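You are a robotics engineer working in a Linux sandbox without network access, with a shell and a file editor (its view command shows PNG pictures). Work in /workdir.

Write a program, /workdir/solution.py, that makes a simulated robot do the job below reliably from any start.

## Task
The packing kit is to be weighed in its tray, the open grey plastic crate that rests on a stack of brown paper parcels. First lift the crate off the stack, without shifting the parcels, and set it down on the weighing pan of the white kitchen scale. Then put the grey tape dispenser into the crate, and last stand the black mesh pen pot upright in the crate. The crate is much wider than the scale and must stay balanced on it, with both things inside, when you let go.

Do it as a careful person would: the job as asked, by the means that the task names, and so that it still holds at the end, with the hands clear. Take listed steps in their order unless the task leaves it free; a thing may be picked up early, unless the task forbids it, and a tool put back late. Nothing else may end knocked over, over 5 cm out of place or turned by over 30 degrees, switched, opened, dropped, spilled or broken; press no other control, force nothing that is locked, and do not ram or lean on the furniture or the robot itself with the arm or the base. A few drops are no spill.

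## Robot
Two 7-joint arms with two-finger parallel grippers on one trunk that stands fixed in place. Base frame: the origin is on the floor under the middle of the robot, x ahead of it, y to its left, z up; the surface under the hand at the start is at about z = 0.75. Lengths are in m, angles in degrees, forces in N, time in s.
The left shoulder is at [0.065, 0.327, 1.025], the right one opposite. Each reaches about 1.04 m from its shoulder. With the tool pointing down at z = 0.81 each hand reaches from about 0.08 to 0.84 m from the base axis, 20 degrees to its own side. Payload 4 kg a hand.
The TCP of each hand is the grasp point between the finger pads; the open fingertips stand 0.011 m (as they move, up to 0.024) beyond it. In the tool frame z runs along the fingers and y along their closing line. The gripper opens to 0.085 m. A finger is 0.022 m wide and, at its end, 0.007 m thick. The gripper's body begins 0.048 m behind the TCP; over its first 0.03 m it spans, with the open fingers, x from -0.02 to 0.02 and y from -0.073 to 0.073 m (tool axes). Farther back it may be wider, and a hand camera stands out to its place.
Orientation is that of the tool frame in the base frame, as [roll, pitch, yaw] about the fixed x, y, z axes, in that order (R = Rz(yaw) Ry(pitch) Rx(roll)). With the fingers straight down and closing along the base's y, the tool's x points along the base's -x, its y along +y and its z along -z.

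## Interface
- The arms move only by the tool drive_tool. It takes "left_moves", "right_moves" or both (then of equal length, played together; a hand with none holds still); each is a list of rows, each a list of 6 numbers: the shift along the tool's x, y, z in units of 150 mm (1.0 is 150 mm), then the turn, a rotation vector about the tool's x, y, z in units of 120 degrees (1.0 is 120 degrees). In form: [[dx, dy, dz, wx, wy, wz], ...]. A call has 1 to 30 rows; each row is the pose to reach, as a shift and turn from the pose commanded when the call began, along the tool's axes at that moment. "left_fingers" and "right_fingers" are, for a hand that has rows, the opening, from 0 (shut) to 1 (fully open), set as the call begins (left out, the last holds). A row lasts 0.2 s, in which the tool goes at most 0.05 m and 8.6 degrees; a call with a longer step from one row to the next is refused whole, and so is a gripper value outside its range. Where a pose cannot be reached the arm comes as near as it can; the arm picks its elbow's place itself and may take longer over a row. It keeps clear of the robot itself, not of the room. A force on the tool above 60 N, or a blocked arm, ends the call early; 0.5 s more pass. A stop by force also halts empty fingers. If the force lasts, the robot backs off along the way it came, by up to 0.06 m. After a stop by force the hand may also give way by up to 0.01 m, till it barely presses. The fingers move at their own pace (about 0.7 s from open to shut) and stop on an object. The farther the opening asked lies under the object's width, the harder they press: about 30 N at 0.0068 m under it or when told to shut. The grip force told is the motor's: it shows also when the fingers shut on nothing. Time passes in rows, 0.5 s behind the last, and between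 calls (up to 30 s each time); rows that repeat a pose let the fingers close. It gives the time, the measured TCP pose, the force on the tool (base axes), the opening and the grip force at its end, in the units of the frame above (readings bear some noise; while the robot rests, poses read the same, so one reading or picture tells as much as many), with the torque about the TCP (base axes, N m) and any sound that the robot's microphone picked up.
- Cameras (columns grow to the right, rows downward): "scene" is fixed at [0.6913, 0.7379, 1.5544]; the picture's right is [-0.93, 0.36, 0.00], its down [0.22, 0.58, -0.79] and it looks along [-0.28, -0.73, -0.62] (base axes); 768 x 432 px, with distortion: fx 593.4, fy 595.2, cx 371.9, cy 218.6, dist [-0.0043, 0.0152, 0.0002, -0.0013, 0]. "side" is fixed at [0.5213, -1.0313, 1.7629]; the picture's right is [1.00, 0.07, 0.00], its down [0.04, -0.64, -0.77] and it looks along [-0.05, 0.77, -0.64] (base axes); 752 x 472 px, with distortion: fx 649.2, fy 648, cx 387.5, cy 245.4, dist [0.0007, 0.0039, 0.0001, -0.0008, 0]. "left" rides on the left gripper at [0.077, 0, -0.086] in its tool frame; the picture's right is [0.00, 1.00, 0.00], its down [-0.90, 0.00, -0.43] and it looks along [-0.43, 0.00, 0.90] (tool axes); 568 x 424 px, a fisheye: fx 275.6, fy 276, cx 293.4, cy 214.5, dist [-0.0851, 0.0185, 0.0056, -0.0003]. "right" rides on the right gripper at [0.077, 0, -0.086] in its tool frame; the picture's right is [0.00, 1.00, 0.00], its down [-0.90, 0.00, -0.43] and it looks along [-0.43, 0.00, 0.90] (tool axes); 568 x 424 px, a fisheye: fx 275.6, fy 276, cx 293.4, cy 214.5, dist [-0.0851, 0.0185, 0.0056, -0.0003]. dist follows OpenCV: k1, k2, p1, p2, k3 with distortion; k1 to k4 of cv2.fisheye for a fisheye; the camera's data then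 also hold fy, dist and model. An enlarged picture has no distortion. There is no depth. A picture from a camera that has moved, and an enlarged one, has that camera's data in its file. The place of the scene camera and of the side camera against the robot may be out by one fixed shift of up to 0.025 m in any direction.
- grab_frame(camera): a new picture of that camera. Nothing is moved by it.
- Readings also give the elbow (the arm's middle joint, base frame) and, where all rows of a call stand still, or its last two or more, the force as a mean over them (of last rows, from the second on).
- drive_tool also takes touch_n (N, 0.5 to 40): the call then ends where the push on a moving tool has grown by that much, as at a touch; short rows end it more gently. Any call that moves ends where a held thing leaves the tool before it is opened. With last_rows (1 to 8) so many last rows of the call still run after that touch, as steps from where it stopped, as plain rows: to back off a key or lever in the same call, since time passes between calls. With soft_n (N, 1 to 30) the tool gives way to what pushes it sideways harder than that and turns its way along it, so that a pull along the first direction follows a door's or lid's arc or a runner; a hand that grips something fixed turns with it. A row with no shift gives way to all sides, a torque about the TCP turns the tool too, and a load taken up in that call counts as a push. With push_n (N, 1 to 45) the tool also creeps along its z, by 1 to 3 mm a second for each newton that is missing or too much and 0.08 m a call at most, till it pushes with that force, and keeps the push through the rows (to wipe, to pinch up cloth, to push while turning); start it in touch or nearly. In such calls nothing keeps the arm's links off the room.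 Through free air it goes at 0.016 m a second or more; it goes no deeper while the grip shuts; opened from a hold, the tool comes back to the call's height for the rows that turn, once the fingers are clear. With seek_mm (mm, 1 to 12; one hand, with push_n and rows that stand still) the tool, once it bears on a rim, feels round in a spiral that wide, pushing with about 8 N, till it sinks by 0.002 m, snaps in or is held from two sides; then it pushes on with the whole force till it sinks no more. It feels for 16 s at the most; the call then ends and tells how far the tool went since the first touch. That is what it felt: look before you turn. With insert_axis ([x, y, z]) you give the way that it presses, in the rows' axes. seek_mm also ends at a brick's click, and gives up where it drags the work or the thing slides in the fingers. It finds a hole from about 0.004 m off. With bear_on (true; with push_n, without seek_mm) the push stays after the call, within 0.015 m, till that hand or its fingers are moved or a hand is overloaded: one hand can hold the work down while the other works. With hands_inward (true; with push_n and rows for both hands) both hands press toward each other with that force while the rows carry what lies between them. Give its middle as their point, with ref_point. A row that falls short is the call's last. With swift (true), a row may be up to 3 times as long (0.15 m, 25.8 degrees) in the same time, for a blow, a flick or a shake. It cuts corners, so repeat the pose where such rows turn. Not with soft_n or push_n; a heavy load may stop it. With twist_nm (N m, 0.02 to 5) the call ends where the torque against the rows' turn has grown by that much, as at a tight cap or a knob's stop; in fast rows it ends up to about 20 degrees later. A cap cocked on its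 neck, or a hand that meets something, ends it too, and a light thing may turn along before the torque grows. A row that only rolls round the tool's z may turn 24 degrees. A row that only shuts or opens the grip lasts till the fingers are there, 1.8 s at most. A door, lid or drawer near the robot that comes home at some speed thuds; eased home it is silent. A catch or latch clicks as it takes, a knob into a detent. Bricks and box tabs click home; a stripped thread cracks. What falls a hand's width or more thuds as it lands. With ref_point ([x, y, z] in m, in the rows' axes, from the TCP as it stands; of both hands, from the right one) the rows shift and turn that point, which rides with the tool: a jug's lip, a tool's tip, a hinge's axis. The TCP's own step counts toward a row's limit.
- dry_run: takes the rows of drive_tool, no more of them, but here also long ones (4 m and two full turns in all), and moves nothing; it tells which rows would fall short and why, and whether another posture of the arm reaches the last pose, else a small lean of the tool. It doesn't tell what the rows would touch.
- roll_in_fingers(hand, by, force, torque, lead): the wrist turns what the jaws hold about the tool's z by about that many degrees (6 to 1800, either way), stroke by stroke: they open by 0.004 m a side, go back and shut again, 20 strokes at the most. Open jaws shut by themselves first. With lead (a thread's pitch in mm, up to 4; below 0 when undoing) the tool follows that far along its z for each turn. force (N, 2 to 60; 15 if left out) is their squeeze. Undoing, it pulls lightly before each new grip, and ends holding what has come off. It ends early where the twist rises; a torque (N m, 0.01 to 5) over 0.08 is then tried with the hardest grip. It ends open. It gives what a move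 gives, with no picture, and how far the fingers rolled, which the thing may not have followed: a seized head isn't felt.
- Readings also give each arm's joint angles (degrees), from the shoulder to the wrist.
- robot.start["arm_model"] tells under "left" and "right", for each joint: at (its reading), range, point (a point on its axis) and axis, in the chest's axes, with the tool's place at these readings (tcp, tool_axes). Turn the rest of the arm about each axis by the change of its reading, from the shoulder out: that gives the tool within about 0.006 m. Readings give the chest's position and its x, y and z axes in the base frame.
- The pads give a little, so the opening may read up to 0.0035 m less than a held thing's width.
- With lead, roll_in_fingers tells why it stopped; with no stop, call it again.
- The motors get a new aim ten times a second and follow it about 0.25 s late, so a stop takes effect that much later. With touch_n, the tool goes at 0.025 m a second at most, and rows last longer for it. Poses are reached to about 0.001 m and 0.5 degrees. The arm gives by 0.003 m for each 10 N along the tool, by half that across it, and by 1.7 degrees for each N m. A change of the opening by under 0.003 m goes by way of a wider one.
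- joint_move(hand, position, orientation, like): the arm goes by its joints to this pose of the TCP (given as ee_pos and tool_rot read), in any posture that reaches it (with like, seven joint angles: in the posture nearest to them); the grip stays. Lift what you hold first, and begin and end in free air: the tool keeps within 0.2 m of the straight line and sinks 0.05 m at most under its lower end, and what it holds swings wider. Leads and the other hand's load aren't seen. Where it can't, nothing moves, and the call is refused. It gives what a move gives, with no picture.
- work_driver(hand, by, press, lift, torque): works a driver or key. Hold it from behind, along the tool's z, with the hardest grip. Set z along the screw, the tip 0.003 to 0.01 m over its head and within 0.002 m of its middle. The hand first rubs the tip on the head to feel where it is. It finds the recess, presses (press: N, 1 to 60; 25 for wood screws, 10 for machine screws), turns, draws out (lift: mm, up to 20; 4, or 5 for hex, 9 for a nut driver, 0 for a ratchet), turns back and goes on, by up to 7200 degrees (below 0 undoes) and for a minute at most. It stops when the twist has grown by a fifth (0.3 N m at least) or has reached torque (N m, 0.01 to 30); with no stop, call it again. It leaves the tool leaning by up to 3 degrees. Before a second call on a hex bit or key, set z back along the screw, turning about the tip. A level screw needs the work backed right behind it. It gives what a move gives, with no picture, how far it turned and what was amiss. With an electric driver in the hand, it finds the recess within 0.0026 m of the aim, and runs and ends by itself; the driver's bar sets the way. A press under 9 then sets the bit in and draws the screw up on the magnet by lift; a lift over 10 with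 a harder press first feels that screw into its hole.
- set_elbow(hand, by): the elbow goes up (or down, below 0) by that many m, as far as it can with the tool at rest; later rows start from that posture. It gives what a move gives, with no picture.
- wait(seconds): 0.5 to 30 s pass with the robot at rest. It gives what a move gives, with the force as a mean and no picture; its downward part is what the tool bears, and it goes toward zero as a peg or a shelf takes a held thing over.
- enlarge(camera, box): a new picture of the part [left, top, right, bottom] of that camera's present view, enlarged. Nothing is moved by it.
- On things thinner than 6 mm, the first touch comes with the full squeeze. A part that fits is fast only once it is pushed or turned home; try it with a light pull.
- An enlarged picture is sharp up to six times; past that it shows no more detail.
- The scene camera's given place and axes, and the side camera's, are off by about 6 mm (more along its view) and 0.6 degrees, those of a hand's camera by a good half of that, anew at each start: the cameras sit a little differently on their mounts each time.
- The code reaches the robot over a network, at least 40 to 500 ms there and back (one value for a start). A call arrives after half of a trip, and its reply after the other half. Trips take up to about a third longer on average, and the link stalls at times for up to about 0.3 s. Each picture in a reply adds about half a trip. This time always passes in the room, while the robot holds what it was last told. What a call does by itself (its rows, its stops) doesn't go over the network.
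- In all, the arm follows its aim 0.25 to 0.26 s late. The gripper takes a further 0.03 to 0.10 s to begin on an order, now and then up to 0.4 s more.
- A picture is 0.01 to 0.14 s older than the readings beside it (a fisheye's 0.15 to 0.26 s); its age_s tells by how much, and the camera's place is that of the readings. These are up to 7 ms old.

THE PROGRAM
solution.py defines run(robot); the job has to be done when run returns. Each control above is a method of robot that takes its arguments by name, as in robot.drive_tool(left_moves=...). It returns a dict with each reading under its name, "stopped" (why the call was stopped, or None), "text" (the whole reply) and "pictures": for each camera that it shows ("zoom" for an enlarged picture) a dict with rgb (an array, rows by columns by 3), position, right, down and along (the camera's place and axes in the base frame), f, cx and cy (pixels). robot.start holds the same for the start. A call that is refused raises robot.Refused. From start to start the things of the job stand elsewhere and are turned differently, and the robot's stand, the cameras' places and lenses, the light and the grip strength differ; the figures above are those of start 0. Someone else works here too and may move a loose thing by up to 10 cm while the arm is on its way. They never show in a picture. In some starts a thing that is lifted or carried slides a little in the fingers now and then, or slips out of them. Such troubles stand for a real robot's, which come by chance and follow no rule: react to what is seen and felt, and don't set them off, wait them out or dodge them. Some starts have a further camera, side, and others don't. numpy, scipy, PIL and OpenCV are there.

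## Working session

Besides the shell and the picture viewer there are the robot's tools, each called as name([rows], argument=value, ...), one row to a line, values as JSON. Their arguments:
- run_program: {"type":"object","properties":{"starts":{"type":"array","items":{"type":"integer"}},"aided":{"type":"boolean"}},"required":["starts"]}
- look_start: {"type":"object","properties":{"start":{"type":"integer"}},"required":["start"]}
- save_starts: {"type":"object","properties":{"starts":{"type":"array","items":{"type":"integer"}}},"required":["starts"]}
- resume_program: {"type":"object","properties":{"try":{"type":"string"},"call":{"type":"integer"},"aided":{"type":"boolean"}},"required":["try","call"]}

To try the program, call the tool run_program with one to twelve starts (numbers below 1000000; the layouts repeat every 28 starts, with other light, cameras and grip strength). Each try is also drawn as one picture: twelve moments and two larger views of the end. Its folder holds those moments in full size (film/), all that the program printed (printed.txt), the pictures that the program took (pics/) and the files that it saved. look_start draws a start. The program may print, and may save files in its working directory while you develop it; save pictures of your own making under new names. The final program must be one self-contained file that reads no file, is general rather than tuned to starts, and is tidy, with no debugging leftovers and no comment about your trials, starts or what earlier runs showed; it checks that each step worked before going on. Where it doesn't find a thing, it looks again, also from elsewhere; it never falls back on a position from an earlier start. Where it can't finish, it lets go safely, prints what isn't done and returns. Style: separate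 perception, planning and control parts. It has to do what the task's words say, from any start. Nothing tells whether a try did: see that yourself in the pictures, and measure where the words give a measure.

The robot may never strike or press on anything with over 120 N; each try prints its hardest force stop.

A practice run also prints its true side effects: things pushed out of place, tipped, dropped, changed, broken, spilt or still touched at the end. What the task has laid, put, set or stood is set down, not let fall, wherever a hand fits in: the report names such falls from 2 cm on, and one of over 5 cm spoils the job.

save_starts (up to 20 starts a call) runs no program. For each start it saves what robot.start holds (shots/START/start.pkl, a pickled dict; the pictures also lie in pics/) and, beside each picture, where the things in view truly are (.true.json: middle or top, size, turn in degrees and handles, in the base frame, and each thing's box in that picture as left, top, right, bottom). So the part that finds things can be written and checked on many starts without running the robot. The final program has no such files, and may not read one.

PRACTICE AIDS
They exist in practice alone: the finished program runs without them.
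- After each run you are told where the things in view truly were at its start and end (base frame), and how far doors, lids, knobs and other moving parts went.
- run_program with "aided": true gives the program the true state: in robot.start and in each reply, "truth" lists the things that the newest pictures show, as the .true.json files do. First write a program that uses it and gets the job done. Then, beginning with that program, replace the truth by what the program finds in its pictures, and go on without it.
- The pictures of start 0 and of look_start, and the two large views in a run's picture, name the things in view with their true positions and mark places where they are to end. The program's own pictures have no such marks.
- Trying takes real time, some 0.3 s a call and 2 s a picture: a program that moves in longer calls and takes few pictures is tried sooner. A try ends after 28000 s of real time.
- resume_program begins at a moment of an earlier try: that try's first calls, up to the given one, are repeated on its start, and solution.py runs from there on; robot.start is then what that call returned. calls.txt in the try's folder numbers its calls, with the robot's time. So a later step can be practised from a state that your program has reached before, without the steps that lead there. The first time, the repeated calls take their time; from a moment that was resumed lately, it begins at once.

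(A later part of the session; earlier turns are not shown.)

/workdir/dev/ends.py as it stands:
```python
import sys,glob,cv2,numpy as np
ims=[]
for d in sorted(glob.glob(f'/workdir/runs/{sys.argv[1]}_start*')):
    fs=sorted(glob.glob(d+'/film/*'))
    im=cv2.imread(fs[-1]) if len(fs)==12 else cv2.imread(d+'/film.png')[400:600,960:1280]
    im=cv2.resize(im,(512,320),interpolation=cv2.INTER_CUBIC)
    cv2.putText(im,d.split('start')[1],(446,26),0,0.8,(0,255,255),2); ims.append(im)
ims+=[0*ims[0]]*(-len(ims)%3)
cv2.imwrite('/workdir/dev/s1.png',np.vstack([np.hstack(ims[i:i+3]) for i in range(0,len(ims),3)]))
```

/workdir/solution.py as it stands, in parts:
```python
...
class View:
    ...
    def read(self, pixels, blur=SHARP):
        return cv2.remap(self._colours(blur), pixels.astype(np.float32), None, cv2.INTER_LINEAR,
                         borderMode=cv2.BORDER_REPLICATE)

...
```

View /workdir/dev/s1.png

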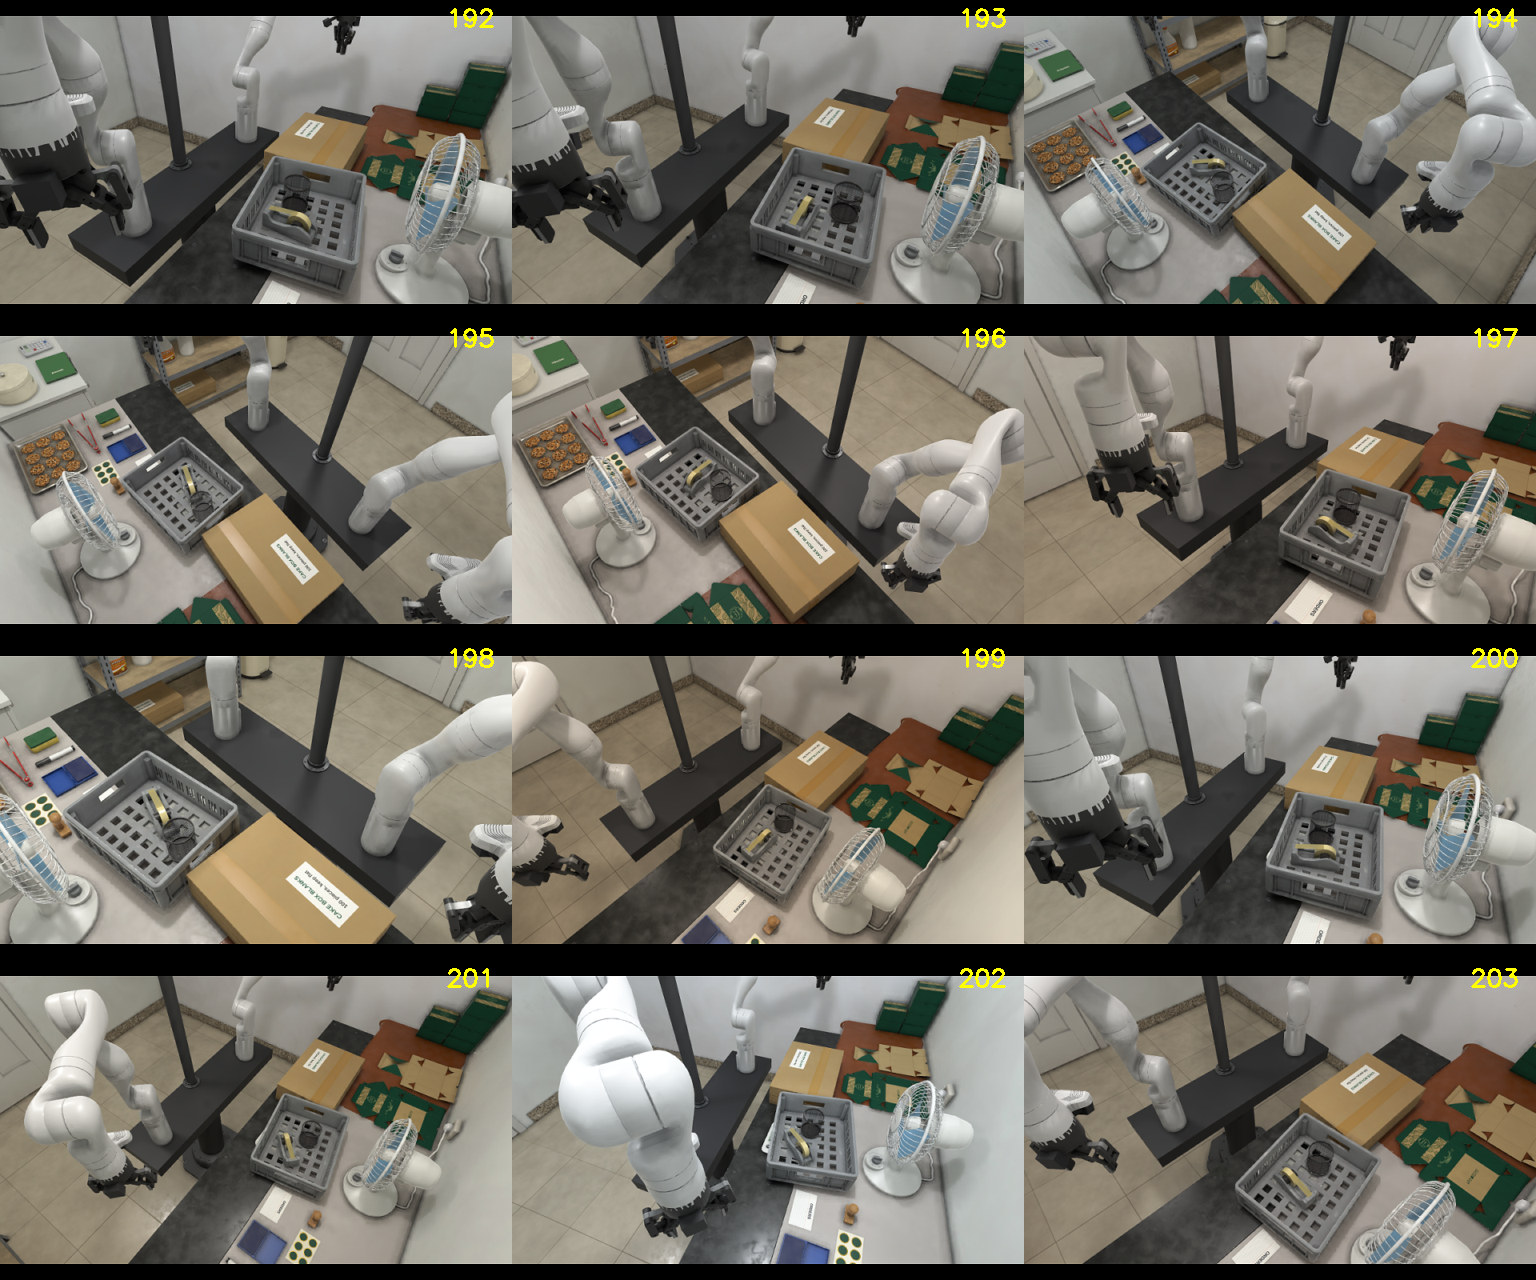

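run_program(starts=[204,205,206,207,208,209,210,211,212,213,214,215])

```text
start 204: the program ran to its end; ended at 221 s after 107 calls; force stops 0; side effects: none; picture: runs/044_start204/film.png
truly, at the start (base frame, m): delivery crate middle [0.51, 0.35, 0.92], turned -90.0 degrees; kitchen scale pan top [0.558, -0.05, 0.768], turned -90.0 degrees; tape dispenser middle [0.394, -0.461, 0.786], turned -147.0 degrees; crate top [0.51, 0.35, 0.872], turned -90.0 degrees; pen pot middle [0.791, 0.207, 0.799], turned -165.0 degrees; wrapped pack of box blanks middle [0.51, 0.35, 0.832], turned -90.0 degrees; kitchen scale tare button middle [0.454, -0.105, 0.769], slid to -0.0 (shut 0.0, open 0.002); kitchen scale middle [0.54, -0.05, 0.759], turned -90.0 degrees; wrapped pack of box blanks middle [0.51, 0.35, 0.777], turned -90.0 degrees
truly, at the end (base frame, m): delivery crate middle [0.61, -0.051, 0.828], turned -81.0 degrees; kitchen scale pan top [0.558, -0.05, 0.768], turned -90.0 degrees; tape dispenser middle [0.567, -0.086, 0.816], turned -105.0 degrees; crate top [0.61, -0.051, 0.78], turned -81.0 degrees; pen pot middle [0.521, 0.038, 0.829], turned 115.0 degrees; wrapped pack of box blanks middle [0.51, 0.35, 0.832], turned -90.0 degrees
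truly, parts that move: kitchen scale tare button slides from 0 (shut) to 2 (open) mm: -0 at the start, -0 to -0 on the way, -0 at the end; desk fan vanes turns from 0 (shut) to 180 (open) degrees: -0 at the start, -0 to -0 on the way, -0 at the end; top green box blank tuck flap turns from 90 (shut) to 0 (open) degrees: -0.1 at the start, -0.1 to -0.1 on the way, -0.1 at the end; green box blank tuck flap turns from 90 (shut) to 0 (open) degrees: 0 at the start, 0 to 0 on the way, 0 at the end; green box blank tuck flap turns from 90 (shut) to 0 (open) degrees: 0 at the start, 0 to 0 on the way, 0 at the end; top green box blank left dust flap turns from 90 (shut) to 0 (open) degrees: 0 at the start, 0 to 0 on the way, 0 at the end; top green box blank lid turns from 90 (shut) to 0 (open) degrees: 0 at the start, 0 to 0 on the way, 0 at the end; green box blank right dust flap turns from 90 (shut) to 0 (open) degrees: -0 at the start, -0 to -0 on the way, -0 at the end
Setback: the pot isn't seen where it was.
Done: the kit stands in its crate on the scale.

start 205: the program ran to its end; ended at 242 s after 110 calls; force stops 0; side effects: none; picture: runs/044_start205/film.png
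truly, at the start (base frame, m): delivery crate middle [0.46, 0.3, 0.92], turned -90.0 degrees; kitchen scale pan top [0.508, -0.1, 0.768], turned -90.0 degrees; tape dispenser middle [0.41, -0.52, 0.786], turned -98.0 degrees; crate top [0.46, 0.3, 0.872], turned -90.0 degrees; pen pot middle [0.685, 0.053, 0.799], turned -145.0 degrees; wrapped pack of box blanks middle [0.46, 0.3, 0.832], turned -90.0 degrees; kitchen scale tare button middle [0.404, -0.155, 0.769], slid to -0.0 (shut 0.0, open 0.002); wrapped pack of box blanks middle [0.46, 0.3, 0.777], turned -90.0 degrees; kitchen scale middle [0.49, -0.1, 0.759], turned -90.0 degrees
truly, at the end (base frame, m): delivery crate middle [0.563, -0.102, 0.828], turned -80.0 degrees; kitchen scale pan top [0.508, -0.1, 0.768], turned -90.0 degrees; tape dispenser middle [0.524, -0.137, 0.816], turned -90.0 degrees; crate top [0.563, -0.102, 0.78], turned -80.0 degrees; pen pot middle [0.53, -0.004, 0.829], turned 145.0 degrees; wrapped pack of box blanks middle [0.46, 0.3, 0.832], turned -90.0 degrees
truly, parts that move: kitchen scale tare button slides from 0 (shut) to 2 (open) mm: -0 at the start, -0 to -0 on the way, -0 at the end; desk fan vanes turns from 0 (shut) to 180 (open) degrees: -0 at the start, -0 to -0 on the way, -0 at the end; desk fan speed dial turns from 0 (shut) to 120 (open) degrees: 0 at the start, 0 to 0 on the way, 0 at the end; top green box blank tuck flap turns from 90 (shut) to 0 (open) degrees: -0.1 at the start, -0.1 to -0.1 on the way, -0.1 at the end; top green box blank left dust flap turns from 90 (shut) to 0 (open) degrees: 0 at the start, 0 to 0 on the way, 0 at the end; top green box blank left back hook flap turns from 90 (shut) to 0 (open) degrees: -0 at the start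, -0 to -0 on the way, -0 at the end; green box blank left back hook flap turns from 90 (shut) to 0 (open) degrees: -0 at the start, -0 to -0 on the way, -0 at the end; green box blank left back hook flap turns from 90 (shut) to 0 (open) degrees: -0 at the start, -0 to -0 on the way, -0 at the end
The pot is set aside first.
Done: the kit stands in its crate on the scale.

start 206: the program ran to its end; ended at 287 s after 110 calls; force stops 0; side effects: none; picture: runs/044_start206/film.png
truly, at the start (base frame, m): delivery crate middle [0.41, 0.3, 0.92], turned -90.0 degrees; kitchen scale pan top [0.458, -0.1, 0.768], turned -90.0 degrees; tape dispenser middle [0.33, -0.362, 0.786], turned -71.0 degrees; crate top [0.41, 0.3, 0.872], turned -90.0 degrees; pen pot middle [0.773, 0.137, 0.799], turned 123.0 degrees; wrapped pack of box blanks middle [0.41, 0.3, 0.832], turned -90.0 degrees; kitchen scale middle [0.44, -0.1, 0.759], turned -90.0 degrees; kitchen scale tare button middle [0.354, -0.155, 0.769], slid to -0.0 (shut 0.0, open 0.002); desk fan vanes middle [0.793, -0.09, 1.015], turned to -0.0 degrees (shut 0.0, open 180.0); wrapped pack of box blanks middle [0.41, 0.3, 0.777], turned -90.0 degrees; top green box blank tuck flap middle [0.598, 0.363, 0.758], turned to -0.1 degrees (shut 90.0, open 0.0); order card middle [0.55, -0.35, 0.75], turned -88.0 degrees; desk fan speed dial middle [0.765, -0.09, 0.797], turned to 0.0 degrees (shut 0.0, open 120.0); green box blank tuck flap middle [0.595, 0.369, 0.754], turned to 0.0 degrees (shut 90.0, open 0.0); green box blank tuck flap middle [0.601, 0.376, 0.756], turned to -0.0 degrees (shut 90.0, open 0.0)
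truly, at the end (base frame, m): delivery crate middle [0.511, -0.101, 0.828], turned -80.0 degrees; kitchen scale pan top [0.458, -0.1, 0.768], turned -90.0 degrees; tape dispenser middle [0.474, -0.137, 0.816], turned -75.0 degrees; crate top [0.511, -0.101, 0.78], turned -80.0 degrees; pen pot middle [0.495, 0.002, 0.829], turned 118.0 degrees; wrapped pack of box blanks middle [0.41, 0.3, 0.832], turned -90.0 degrees; ink pad middle [0.549, -0.505, 0.757], turned -90.0 degrees; marker pen middle [0.58, -0.62, 0.759], turned -2.0 degrees; sponge middle [0.58, -0.72, 0.766]
truly, parts that move: kitchen scale tare button slides from 0 (shut) to 2 (open) mm: -0 at the start, -0 to -0 on the way, -0 at the end; desk fan vanes turns from 0 (shut) to 180 (open) degrees: -0 at the start, -0 to -0 on the way, -0 at the end; top green box blank tuck flap turns from 90 (shut) to 0 (open) degrees: -0.1 at the start, -0.1 to -0.1 on the way, -0.1 at the end; desk fan speed dial turns from 0 (shut) to 120 (open) degrees: 0 at the start, 0 to 0 on the way, 0 at the end; green box blank tuck flap turns from 90 (shut) to 0 (open) degrees: 0 at the start, 0 to 0 on the way, 0 at the end; green box blank tuck flap turns from 90 (shut) to 0 (open) degrees: -0 at the start, -0 to -0 on the way, -0 at the end; green box blank tuck flap turns from 90 (shut) to 0 (open) degrees: 0 at the start, 0 to 0 on the way, 0 at the end; green box blank right dust flap turns from 90 (shut) to 0 (open) degrees: -0 at the start, -0 to -0 on the way, -0 at the end
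Setback: the held thing slipped out of the fingers.
Done: the kit stands in its crate on the scale.

start 207: the program ran to its end; ended at 268 s after 109 calls; force stops 0; side effects: none; picture: runs/044_start207/film.png
truly, at the start (base frame, m): delivery crate middle [0.46, 0.25, 0.92], turned -90.0 degrees; kitchen scale pan top [0.508, -0.15, 0.768], turned -90.0 degrees; tape dispenser middle [0.383, -0.604, 0.786], turned 62.0 degrees; crate top [0.46, 0.25, 0.872], turned -90.0 degrees; pen pot middle [0.669, 0.034, 0.799], turned -171.0 degrees; wrapped pack of box blanks middle [0.46, 0.25, 0.832], turned -90.0 degrees; wrapped pack of box blanks middle [0.46, 0.25, 0.777], turned -90.0 degrees; kitchen scale tare button middle [0.404, -0.205, 0.769], slid to -0.0 (shut 0.0, open 0.002); kitchen scale middle [0.49, -0.15, 0.759], turned -90.0 degrees; top green box blank tuck flap middle [0.648, 0.313, 0.758], turned to -0.1 degrees (shut 90.0, open 0.0); green box blank tuck flap middle [0.645, 0.319, 0.754], turned to 0.0 degrees (shut 90.0, open 0.0); desk fan vanes middle [0.843, -0.14, 1.015], turned to -0.0 degrees (shut 0.0, open 180.0); top green box blank left dust flap middle [0.72, 0.225, 0.758], turned to 0.0 degrees (shut 90.0, open 0.0); order card middle [0.6, -0.4, 0.75], turned -88.0 degrees
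truly, at the end (base frame, m): delivery crate middle [0.559, -0.15, 0.828], turned -80.0 degrees; kitchen scale pan top [0.508, -0.15, 0.768], turned -90.0 degrees; tape dispenser middle [0.521, -0.189, 0.816], turned 75.0 degrees; crate top [0.559, -0.15, 0.78], turned -80.0 degrees; pen pot middle [0.539, -0.048, 0.829], turned -115.0 degrees
truly, parts that move: kitchen scale tare button slides from 0 (shut) to 2 (open) mm: -0 at the start, -0 to -0 on the way, -0 at the end; top green box blank tuck flap turns from 90 (shut) to 0 (open) degrees: -0.1 at the start, -0.1 to -0.1 on the way, -0.1 at the end; green box blank tuck flap turns from 90 (shut) to 0 (open) degrees: 0 at the start, 0 to 0 on the way, 0 at the end; desk fan vanes turns from 0 (shut) to 180 (open) degrees: -0 at the start, -0 to -0 on the way, -0 at the end; top green box blank left dust flap turns from 90 (shut) to 0 (open) degrees: 0 at the start, 0 to 0 on the way, 0 at the end; desk fan speed dial turns from 0 (shut) to 120 (open) degrees: 0 at the start, 0 to 0 on the way, 0 at the end; top green box blank lid turns from 90 (shut) to 0 (open) degrees: 0 at the start, 0 to 0 on the way, 0 at the end; top green box blank right dust flap turns from 90 (shut) to 0 (open) degrees: -0 at the start, -0 to -0 on the way, -0 at the end
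The pot is set aside first.
Done: the kit stands in its crate on the scale.

start 208: the program ran to its end; ended at 212 s after 90 calls; force stops 0; side effects: none; picture: runs/044_start208/film.png
truly, at the start (base frame, m): delivery crate middle [0.46, 0.3, 0.92], turned -90.0 degrees; kitchen scale pan top [0.508, -0.1, 0.768], turned -90.0 degrees; tape dispenser middle [0.406, -0.569, 0.786], turned -40.0 degrees; crate top [0.46, 0.3, 0.872], turned -90.0 degrees; pen pot middle [0.825, 0.159, 0.799], turned 75.0 degrees; wrapped pack of box blanks middle [0.46, 0.3, 0.832], turned -90.0 degrees; wrapped pack of box blanks middle [0.46, 0.3, 0.777], turned -90.0 degrees; kitchen scale tare button middle [0.404, -0.155, 0.769], slid to -0.0 (shut 0.0, open 0.002); kitchen scale middle [0.49, -0.1, 0.759], turned -90.0 degrees; top green box blank tuck flap middle [0.648, 0.363, 0.758], turned to -0.1 degrees (shut 90.0, open 0.0); green box blank tuck flap middle [0.645, 0.369, 0.754], turned to 0.0 degrees (shut 90.0, open 0.0); top green box blank left dust flap middle [0.72, 0.275, 0.758], turned to 0.0 degrees (shut 90.0, open 0.0); top green box blank lid middle [0.718, 0.364, 0.758], turned to 0.0 degrees (shut 90.0, open 0.0); desk fan vanes middle [0.843, -0.09, 1.015], turned to -0.0 degrees (shut 0.0, open 180.0)
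truly, at the end (base frame, m): delivery crate middle [0.562, -0.1, 0.828], turned -81.0 degrees; kitchen scale pan top [0.508, -0.1, 0.768], turned -90.0 degrees; tape dispenser middle [0.519, -0.137, 0.816], turned -44.0 degrees; crate top [0.562, -0.1, 0.78], turned -81.0 degrees; pen pot middle [0.552, -0.016, 0.829], turned 100.0 degrees; wrapped pack of box blanks middle [0.46, 0.3, 0.832], turned -90.0 degrees
truly, parts that move: kitchen scale tare button slides from 0 (shut) to 2 (open) mm: -0 at the start, -0 to -0 on the way, -0 at the end; top green box blank tuck flap turns from 90 (shut) to 0 (open) degrees: -0.1 at the start, -0.1 to -0.1 on the way, -0.1 at the end; green box blank tuck flap turns from 90 (shut) to 0 (open) degrees: 0 at the start, 0 to 0 on the way, 0 at the end; top green box blank left dust flap turns from 90 (shut) to 0 (open) degrees: 0 at the start, 0 to 0 on the way, 0 at the end; top green box blank lid turns from 90 (shut) to 0 (open) degrees: 0 at the start, 0 to 0 on the way, 0 at the end; desk fan vanes turns from 0 (shut) to 180 (open) degrees: -0 at the start, -0 to -0 on the way, -0 at the end; desk fan speed dial turns from 0 (shut) to 120 (open) degrees: 0 at the start, 0 to 0 on the way, 0 at the end; top green box blank right dust flap turns from 90 (shut) to 0 (open) degrees: -0 at the start, -0 to -0 on the way, -0 at the end
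Done: the kit stands in its crate on the scale.

start 209: the program ran to its end; ended at 218 s after 96 calls; force stops 0; side effects: none; picture: runs/044_start209/film.png
truly, at the start (base frame, m): delivery crate middle [0.51, 0.25, 0.92], turned -90.0 degrees; kitchen scale pan top [0.558, -0.15, 0.768], turned -90.0 degrees; tape dispenser middle [0.477, -0.59, 0.786], turned -94.0 degrees; crate top [0.51, 0.25, 0.872], turned -90.0 degrees; pen pot middle [0.794, 0.124, 0.799], turned 162.0 degrees; wrapped pack of box blanks middle [0.51, 0.25, 0.832], turned -90.0 degrees; wrapped pack of box blanks middle [0.51, 0.25, 0.777], turned -90.0 degrees; kitchen scale tare button middle [0.454, -0.205, 0.769], slid to -0.0 (shut 0.0, open 0.002); kitchen scale middle [0.54, -0.15, 0.759], turned -90.0 degrees
truly, at the end (base frame, m): delivery crate middle [0.611, -0.15, 0.828], turned -81.0 degrees; kitchen scale pan top [0.558, -0.15, 0.768], turned -90.0 degrees; tape dispenser middle [0.568, -0.182, 0.816], turned -45.0 degrees; crate top [0.611, -0.15, 0.78], turned -81.0 degrees; pen pot middle [0.578, -0.064, 0.829], turned 136.0 degrees
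truly, parts that move: kitchen scale tare button slides from 0 (shut) to 2 (open) mm: -0 at the start, -0 to -0 on the way, -0 at the end; desk fan vanes turns from 0 (shut) to 180 (open) degrees: -0 at the start, -0 to -0 on the way, -0 at the end; top green box blank tuck flap turns from 90 (shut) to 0 (open) degrees: -0.1 at the start, -0.1 to -0.1 on the way, -0.1 at the end; top green box blank right dust flap turns from 90 (shut) to 0 (open) degrees: -0 at the start, -0 to -0 on the way, -0 at the end; green box blank right dust flap turns from 90 (shut) to 0 (open) degrees: -0 at the start, -0 to -0 on the way, -0 at the end; green box blank right dust flap turns from 90 (shut) to 0 (open) degrees: -0 at the start, -0 to -0 on the way, -0 at the end; top green box blank lid turns from 90 (shut) to 0 (open) degrees: 0 at the start, 0 to 0 on the way, 0 at the end; beige box blank tuck flap turns from 90 (shut) to 0 (open) degrees: 26 at the start, 26 to 26 on the way, 26 at the end
Setback: the dispenser has moved.
Done: the kit stands in its crate on the scale.

start 210: the program ran to its end; ended at 214 s after 94 calls; force stops 0; side effects: none; picture: runs/044_start210/film.png
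truly, at the start (base frame, m): delivery crate middle [0.46, 0.3, 0.92], turned -90.0 degrees; kitchen scale pan top [0.508, -0.1, 0.768], turned -90.0 degrees; tape dispenser middle [0.43, -0.588, 0.786], turned 107.0 degrees; crate top [0.46, 0.3, 0.872], turned -90.0 degrees; pen pot middle [0.746, 0.126, 0.799], turned -13.0 degrees; wrapped pack of box blanks middle [0.46, 0.3, 0.832], turned -90.0 degrees; kitchen scale tare button middle [0.404, -0.155, 0.769], slid to -0.0 (shut 0.0, open 0.002); kitchen scale middle [0.49, -0.1, 0.759], turned -90.0 degrees; wrapped pack of box blanks middle [0.46, 0.3, 0.777], turned -90.0 degrees; desk fan vanes middle [0.843, -0.09, 1.015], turned to -0.0 degrees (shut 0.0, open 180.0)
truly, at the end (base frame, m): delivery crate middle [0.559, -0.1, 0.828], turned -81.0 degrees; kitchen scale pan top [0.508, -0.1, 0.768], turned -90.0 degrees; tape dispenser middle [0.52, -0.135, 0.816], turned 135.0 degrees; crate top [0.559, -0.1, 0.78], turned -81.0 degrees; pen pot middle [0.529, -0.012, 0.829], turned 54.0 degrees; wrapped pack of box blanks middle [0.46, 0.3, 0.832], turned -90.0 degrees
truly, parts that move: kitchen scale tare button slides from 0 (shut) to 2 (open) mm: -0 at the start, -0 to -0 on the way, -0 at the end; desk fan vanes turns from 0 (shut) to 180 (open) degrees: -0 at the start, -0 to -0 on the way, -0 at the end; desk fan speed dial turns from 0 (shut) to 120 (open) degrees: 0 at the start, 0 to 0 on the way, 0 at the end; green box blank tuck flap turns from 90 (shut) to 0 (open) degrees: 0 at the start, 0 to 0 on the way, 0 at the end; top green box blank tuck flap turns from 90 (shut) to 0 (open) degrees: -0.1 at the start, -0.1 to -0.1 on the way, -0.1 at the end; top green box blank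 right dust flap turns from 90 (shut) to 0 (open) degrees: -0 at the start, -0 to -0 on the way, -0 at the end; green box blank right dust flap turns from 90 (shut) to 0 (open) degrees: -0 at the start, -0 to -0 on the way, -0 at the end; green box blank right dust flap turns from 90 (shut) to 0 (open) degrees: -0 at the start, -0 to -0 on the way, -0 at the end
Setback: the dispenser has moved.
Done: the kit stands in its crate on the scale.

start 211: the program ran to its end; ended at 306 s after 127 calls; force stops 0; side effects: none; picture: runs/044_start211/film.png
truly, at the start (base frame, m): delivery crate middle [0.46, 0.3, 0.92], turned -90.0 degrees; kitchen scale pan top [0.508, -0.1, 0.768], turned -90.0 degrees; tape dispenser middle [0.374, -0.541, 0.786], turned -13.0 degrees; crate top [0.46, 0.3, 0.872], turned -90.0 degrees; pen pot middle [0.703, 0.098, 0.799], turned -163.0 degrees; wrapped pack of box blanks middle [0.46, 0.3, 0.832], turned -90.0 degrees; wrapped pack of box blanks middle [0.46, 0.3, 0.777], turned -90.0 degrees; kitchen scale tare button middle [0.404, -0.155, 0.769], slid to -0.0 (shut 0.0, open 0.002); kitchen scale middle [0.49, -0.1, 0.759], turned -90.0 degrees; top green box blank tuck flap middle [0.648, 0.363, 0.758], turned to -0.1 degrees (shut 90.0, open 0.0); green box blank tuck flap middle [0.645, 0.369, 0.754], turned to 0.0 degrees (shut 90.0, open 0.0)
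truly, at the end (base frame, m): delivery crate middle [0.562, -0.103, 0.828], turned -80.0 degrees; kitchen scale pan top [0.508, -0.1, 0.768], turned -90.0 degrees; tape dispenser middle [0.523, -0.139, 0.816], turned -45.0 degrees; crate top [0.562, -0.103, 0.78], turned -80.0 degrees; pen pot middle [0.546, -0.017, 0.829], turned -174.0 degrees; wrapped pack of box blanks middle [0.46, 0.3, 0.832], turned -90.0 degrees
truly, parts that move: kitchen scale tare button slides from 0 (shut) to 2 (open) mm: -0 at the start, -0 to -0 on the way, -0 at the end; top green box blank tuck flap turns from 90 (shut) to 0 (open) degrees: -0.1 at the start, -0.1 to -0.1 on the way, -0.1 at the end; green box blank tuck flap turns from 90 (shut) to 0 (open) degrees: 0 at the start, 0 to 0 on the way, 0 at the end; desk fan vanes turns from 0 (shut) to 180 (open) degrees: -0 at the start, -0 to -0 on the way, -0 at the end; desk fan speed dial turns from 0 (shut) to 120 (open) degrees: 0 at the start, 0 to 0 on the way, 0 at the end; top green box blank left dust flap turns from 90 (shut) to 0 (open) degrees: 0 at the start, 0 to 0 on the way, 0 at the end; top green box blank lid turns from 90 (shut) to 0 (open) degrees: 0 at the start, 0 to 0 on the way, 0 at the end; top green box blank right dust flap turns from 90 (shut) to 0 (open) degrees: -0 at the start, -0 to -0 on the way, -0 at the end
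The pot is set aside first.
Setback: the pot has moved.
The pot is set aside first.
Setback: the dispenser has moved.
Done: the kit stands in its crate on the scale.

start 212: the program ran to its end; ended at 570 s after 570 calls; force stops 0; side effects: none; picture: runs/044_start212/film.png
truly, at the start (base frame, m): delivery crate middle [0.46, 0.25, 0.92], turned -90.0 degrees; kitchen scale pan top [0.508, -0.15, 0.768], turned -90.0 degrees; tape dispenser middle [0.493, -0.41, 0.786], turned -92.0 degrees; crate top [0.46, 0.25, 0.872], turned -90.0 degrees; pen pot middle [0.7, -0.151, 0.799], turned 87.0 degrees; wrapped pack of box blanks middle [0.46, 0.25, 0.832], turned -90.0 degrees; wrapped pack of box blanks middle [0.46, 0.25, 0.777], turned -90.0 degrees; kitchen scale tare button middle [0.404, -0.205, 0.769], slid to -0.0 (shut 0.0, open 0.002); kitchen scale middle [0.49, -0.15, 0.759], turned -90.0 degrees
truly, at the end (base frame, m): delivery crate middle [0.56, -0.15, 0.828], turned -81.0 degrees; kitchen scale pan top [0.508, -0.15, 0.768], turned -90.0 degrees; tape dispenser middle [0.516, -0.187, 0.816], turned -45.0 degrees; crate top [0.56, -0.15, 0.78], turned -81.0 degrees; pen pot middle [0.541, -0.061, 0.829], turned 114.0 degrees; ink pad middle [0.599, -0.555, 0.757], turned -90.0 degrees
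truly, parts that move: kitchen scale tare button slides from 0 (shut) to 2 (open) mm: -0 at the start, -0 to -0 on the way, -0 at the end; desk fan vanes turns from 0 (shut) to 180 (open) degrees: -0 at the start, -0 to -0 on the way, -0 at the end; desk fan speed dial turns from 0 (shut) to 120 (open) degrees: 0 at the start, 0 to 0 on the way, 0 at the end; top green box blank tuck flap turns from 90 (shut) to 0 (open) degrees: -0.1 at the start, -0.1 to -0.1 on the way, -0.1 at the end; green box blank tuck flap turns from 90 (shut) to 0 (open) degrees: 0 at the start, 0 to 0 on the way, 0 at the end; ink pad lid turns from 0 (shut) to 180 (open) degrees: 180 at the start, 180 to 180 on the way, 180 at the end; top green box blank left dust flap turns from 90 (shut) to 0 (open) degrees: 0 at the start, 0 to 0 on the way, 0 at the end; green box blank left dust flap turns from 90 (shut) to 0 (open) degrees: 0 at the start, 0 to 0 on the way, 0 at the end
The dispenser is set aside first.
The pot is set aside first.
Setback: the pot isn't between the fingers.
The pot is set aside first.
Setback: the pot has moved.
The pot is set aside first.
Setback: the fingers have lost their hold on the pot.
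The pot is set aside first.
Setback: the pot isn't seen where it was.
The crate has slipped from the left hand, which takes hold again.
Setback: the fingers have lost their hold on the dispenser.
Done: the kit stands in its crate on the scale.

start 213: the program ran to its end; ended at 307 s after 120 calls; force stops 0; side effects: none; picture: runs/044_start213/film.png
truly, at the start (base frame, m): delivery crate middle [0.46, 0.3, 0.92], turned -90.0 degrees; kitchen scale pan top [0.508, -0.1, 0.768], turned -90.0 degrees; tape dispenser middle [0.453, -0.451, 0.786], turned 178.0 degrees; crate top [0.46, 0.3, 0.872], turned -90.0 degrees; pen pot middle [0.882, 0.148, 0.799], turned -59.0 degrees; wrapped pack of box blanks middle [0.46, 0.3, 0.832], turned -90.0 degrees; wrapped pack of box blanks middle [0.46, 0.3, 0.777], turned -90.0 degrees; kitchen scale tare button middle [0.404, -0.155, 0.769], slid to -0.0 (shut 0.0, open 0.002); kitchen scale middle [0.49, -0.1, 0.759], turned -90.0 degrees
truly, at the end (base frame, m): delivery crate middle [0.559, -0.1, 0.828], turned -81.0 degrees; kitchen scale pan top [0.508, -0.1, 0.768], turned -90.0 degrees; tape dispenser middle [0.536, -0.136, 0.816], turned 180.0 degrees; crate top [0.559, -0.1, 0.78], turned -81.0 degrees; pen pot middle [0.515, -0.038, 0.829], turned -97.0 degrees; wrapped pack of box blanks middle [0.46, 0.3, 0.832], turned -90.0 degrees
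truly, parts that move: kitchen scale tare button slides from 0 (shut) to 2 (open) mm: -0 at the start, -0 to -0 on the way, -0 at the end; desk fan vanes turns from 0 (shut) to 180 (open) degrees: -0 at the start, -0 to -0 on the way, -0 at the end; desk fan speed dial turns from 0 (shut) to 120 (open) degrees: 0 at the start, 0 to 0 on the way, 0 at the end; top green box blank tuck flap turns from 90 (shut) to 0 (open) degrees: -0.1 at the start, -0.1 to -0.1 on the way, -0.1 at the end; green box blank tuck flap turns from 90 (shut) to 0 (open) degrees: 0 at the start, 0 to 0 on the way, 0 at the end; green box blank tuck flap turns from 90 (shut) to 0 (open) degrees: -0 at the start, -0 to -0 on the way, -0 at the end; green box blank tuck flap turns from 90 (shut) to 0 (open) degrees: 0 at the start, 0 to 0 on the way, 0 at the end; top green box blank right dust flap turns from 90 (shut) to 0 (open) degrees: -0 at the start, -0 to -0 on the way, -0 at the end
The crate has slipped from the left hand, which takes hold again.
Setback: the pot isn't seen where it was.
Done: the kit stands in its crate on the scale.

start 214: the program ran to its end; ended at 243 s after 111 calls; force stops 0; side effects: none; picture: runs/044_start214/film.png
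truly, at the start (base frame, m): delivery crate middle [0.41, 0.35, 0.92], turned -90.0 degrees; kitchen scale pan top [0.458, -0.05, 0.768], turned -90.0 degrees; tape dispenser middle [0.379, -0.359, 0.786], turned 134.0 degrees; crate top [0.41, 0.35, 0.872], turned -90.0 degrees; pen pot middle [0.621, 0.181, 0.799], turned -14.0 degrees; wrapped pack of box blanks middle [0.41, 0.35, 0.832], turned -90.0 degrees; desk fan vanes middle [0.793, -0.04, 1.015], turned to -0.0 degrees (shut 0.0, open 180.0); kitchen scale middle [0.44, -0.05, 0.759], turned -90.0 degrees; kitchen scale tare button middle [0.354, -0.105, 0.769], slid to -0.0 (shut 0.0, open 0.002); wrapped pack of box blanks middle [0.41, 0.35, 0.777], turned -90.0 degrees; desk fan speed dial middle [0.765, -0.04, 0.797], turned to 0.0 degrees (shut 0.0, open 120.0)
truly, at the end (base frame, m): delivery crate middle [0.508, -0.051, 0.828], turned -80.0 degrees; kitchen scale pan top [0.458, -0.05, 0.768], turned -90.0 degrees; tape dispenser middle [0.47, -0.089, 0.816], turned 135.0 degrees; crate top [0.508, -0.051, 0.78], turned -80.0 degrees; pen pot middle [0.499, 0.025, 0.829], turned 14.0 degrees; wrapped pack of box blanks middle [0.41, 0.35, 0.832], turned -90.0 degrees; sponge middle [0.58, -0.67, 0.766]; marker pen middle [0.58, -0.57, 0.759], turned -2.0 degrees; wrapped pack of box blanks middle [0.41, 0.35, 0.777], turned -90.0 degrees; ink pad middle [0.549, -0.455, 0.757], turned -90.0 degrees
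truly, parts that move: desk fan vanes turns from 0 (shut) to 180 (open) degrees: -0 at the start, -0 to -0 on the way, -0 at the end; kitchen scale tare button slides from 0 (shut) to 2 (open) mm: -0 at the start, -0 to -0 on the way, -0 at the end; desk fan speed dial turns from 0 (shut) to 120 (open) degrees: 0 at the start, 0 to 0 on the way, 0 at the end; top green box blank tuck flap turns from 90 (shut) to 0 (open) degrees: -0.1 at the start, -0.1 to -0.1 on the way, -0.1 at the end; green box blank tuck flap turns from 90 (shut) to 0 (open) degrees: 0 at the start, 0 to 0 on the way, 0 at the end; green box blank tuck flap turns from 90 (shut) to 0 (open) degrees: 0 at the start, 0 to 0 on the way, 0 at the end; top green box blank left dust flap turns from 90 (shut) to 0 (open) degrees: 0 at the start, 0 to 0 on the way, 0 at the end; top green box blank lid turns from 90 (shut) to 0 (open) degrees: 0 at the start, 0 to 0 on the way, 0 at the end
The pot is set aside first.
Done: the kit stands in its crate on the scale.

start 215: the program ran to its end; ended at 201 s after 93 calls; force stops 0; side effects: none; picture: runs/044_start215/film.png
truly, at the start (base frame, m): delivery crate middle [0.51, 0.3, 0.92], turned -90.0 degrees; kitchen scale pan top [0.558, -0.1, 0.768], turned -90.0 degrees; tape dispenser middle [0.523, -0.529, 0.786], turned 47.0 degrees; crate top [0.51, 0.3, 0.872], turned -90.0 degrees; pen pot middle [0.79, 0.146, 0.799], turned -113.0 degrees; kitchen scale tare button middle [0.454, -0.155, 0.769], slid to -0.0 (shut 0.0, open 0.002); kitchen scale middle [0.54, -0.1, 0.759], turned -90.0 degrees; wrapped pack of box blanks middle [0.51, 0.3, 0.832], turned -90.0 degrees
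truly, at the end (base frame, m): delivery crate middle [0.612, -0.103, 0.828], turned -80.0 degrees; kitchen scale pan top [0.558, -0.1, 0.768], turned -90.0 degrees; tape dispenser middle [0.571, -0.143, 0.816], turned 75.0 degrees; crate top [0.612, -0.103, 0.78], turned -80.0 degrees; pen pot middle [0.525, -0.012, 0.829], turned -172.0 degrees; wrapped pack of box blanks middle [0.51, 0.3, 0.832], turned -90.0 degrees
truly, parts that move: kitchen scale tare button slides from 0 (shut) to 2 (open) mm: -0 at the start, -0 to -0 on the way, -0 at the end; desk fan vanes turns from 0 (shut) to 180 (open) degrees: -0 at the start, -0 to -0 on the way, -0 at the end; green box blank tuck flap turns from 90 (shut) to 0 (open) degrees: 0 at the start, 0 to 0 on the way, 0 at the end; top green box blank tuck flap turns from 90 (shut) to 0 (open) degrees: -0.1 at the start, -0.1 to -0.1 on the way, -0.1 at the end; top green box blank right dust flap turns from 90 (shut) to 0 (open) degrees: -0 at the start, -0 to -0 on the way, -0 at the end; green box blank right dust flap turns from 90 (shut) to 0 (open) degrees: -0 at the start, -0 to -0 on the way, -0 at the end; green box blank right dust flap turns from 90 (shut) to 0 (open) degrees: -0 at the start, -0 to -0 on the way, -0 at the end; top green box blank lid turns from 90 (shut) to 0 (open) degrees: 0 at the start, 0 to 0 on the way, 0 at the end
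Setback: the pot has moved.
Done: the kit stands in its crate on the scale.
```

```bash
cd /workdir; python3 dev/ends.py 044
python3 - <<'EOF'
import glob
n=d=c=0; S=set(); D=set(); C=set(); done=0
for r in sorted(glob.glob('/workdir/runs/04[234]_start*')):
    t=open(r+'/printed.txt').read(); s=r.split('start')[1]; n+=1
    a=t.count('slipped out of the fingers')+t.count('lost their hold'); b=t.count('The crate has slipped')
    d+=a; c+=b; done+='Done:' in t
    if a: D.add(s)
    if b: C.add(s)
    assert open(r+'/solution.py').read()==open('/workdir/solution.py').read()
print(n,'tries',done,'done; lost holds',d,sorted(D),'; crate from one hand',c,sorted(C),'; tries with any',len(D|C))
EOF
grep -n -i "open(\|pickle\|truth\|imwrite\|debug\|trial\|start [0-9]\|run [0-9]\|TODO" solution.py; grep -c "print(" solution.py
```

```text
36 tries 36 done; lost holds 16 ['180', '185', '188', '193', '195', '197', '200', '201', '206', '212'] ; crate from one hand 4 ['184', '193', '212', '213'] ; tries with any 12
12
```

View /workdir/dev/s1.png

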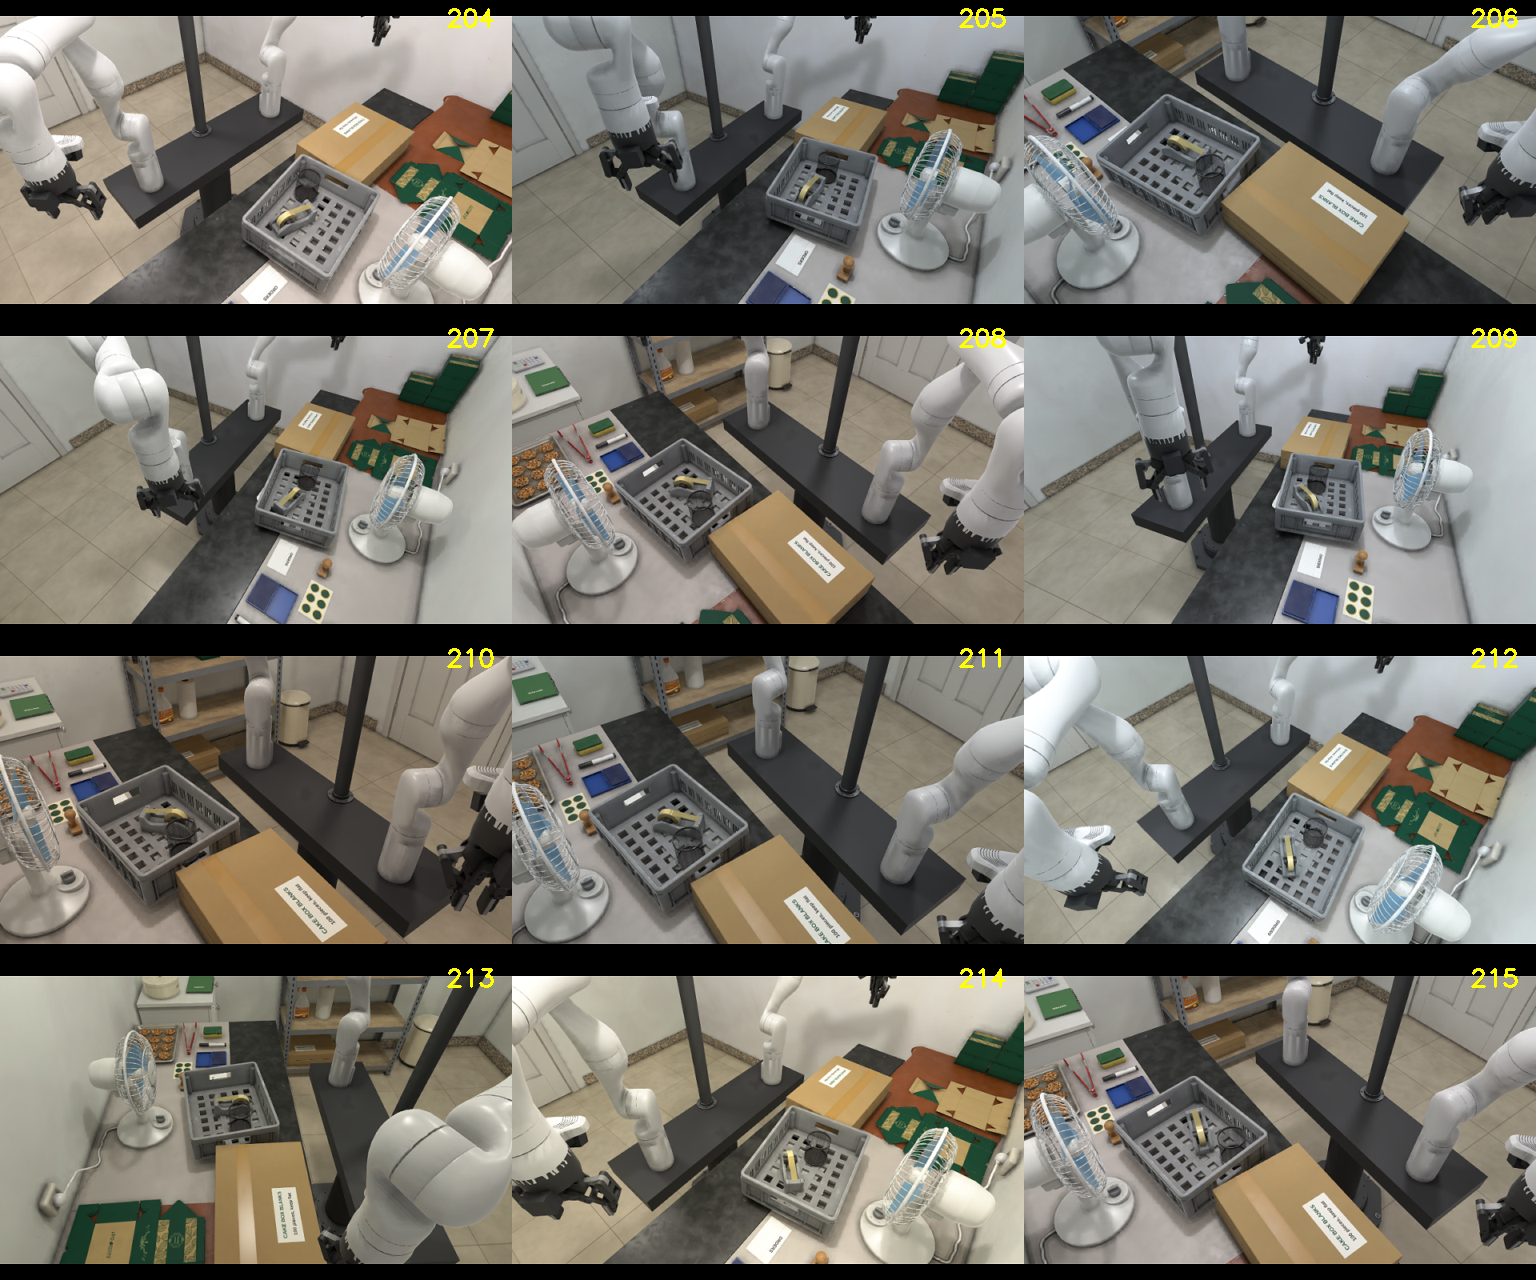

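View /workdir/runs/044_start212/film.png

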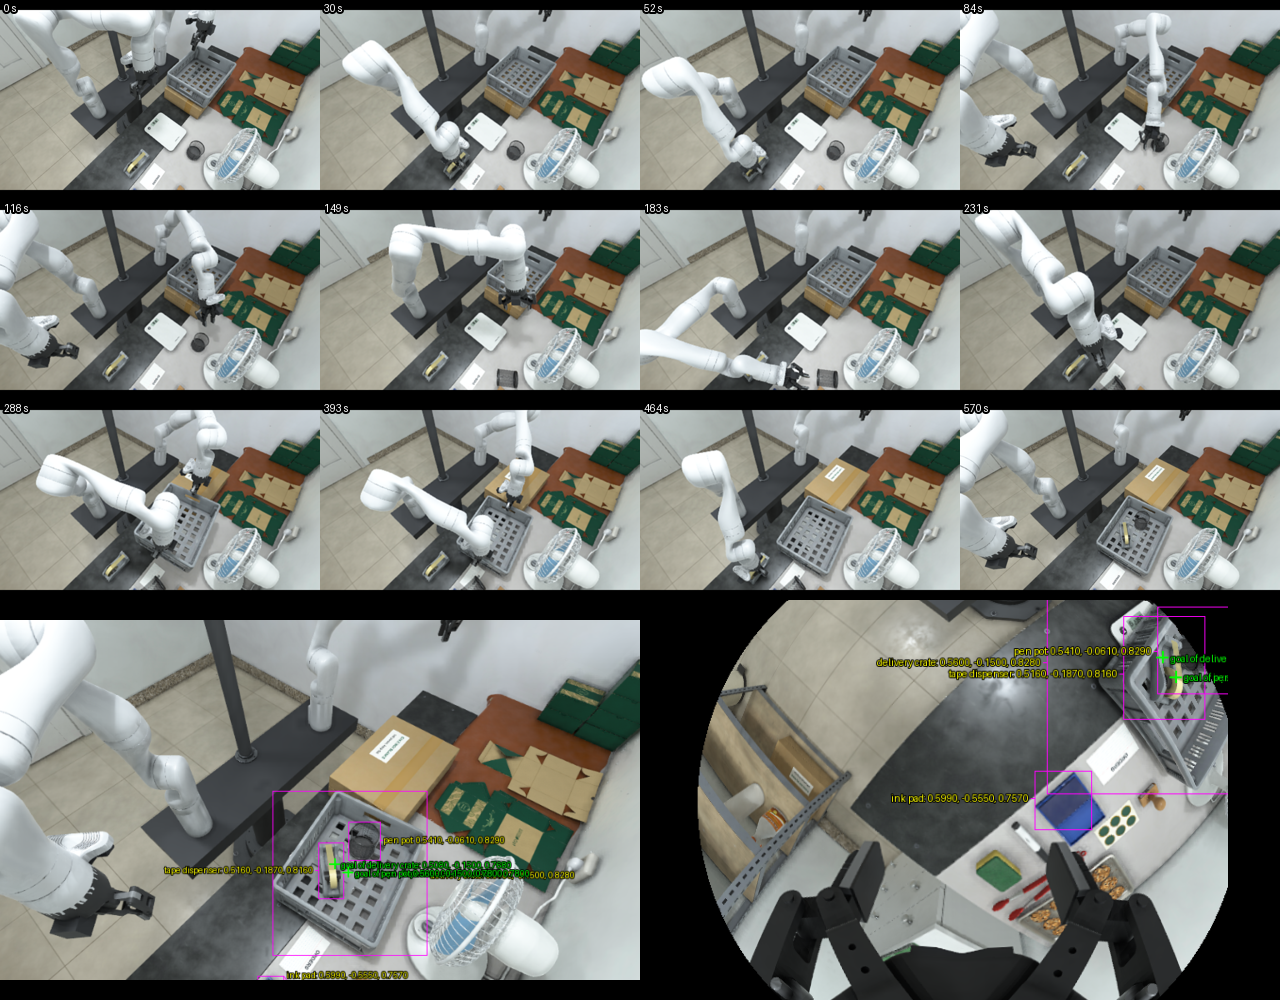

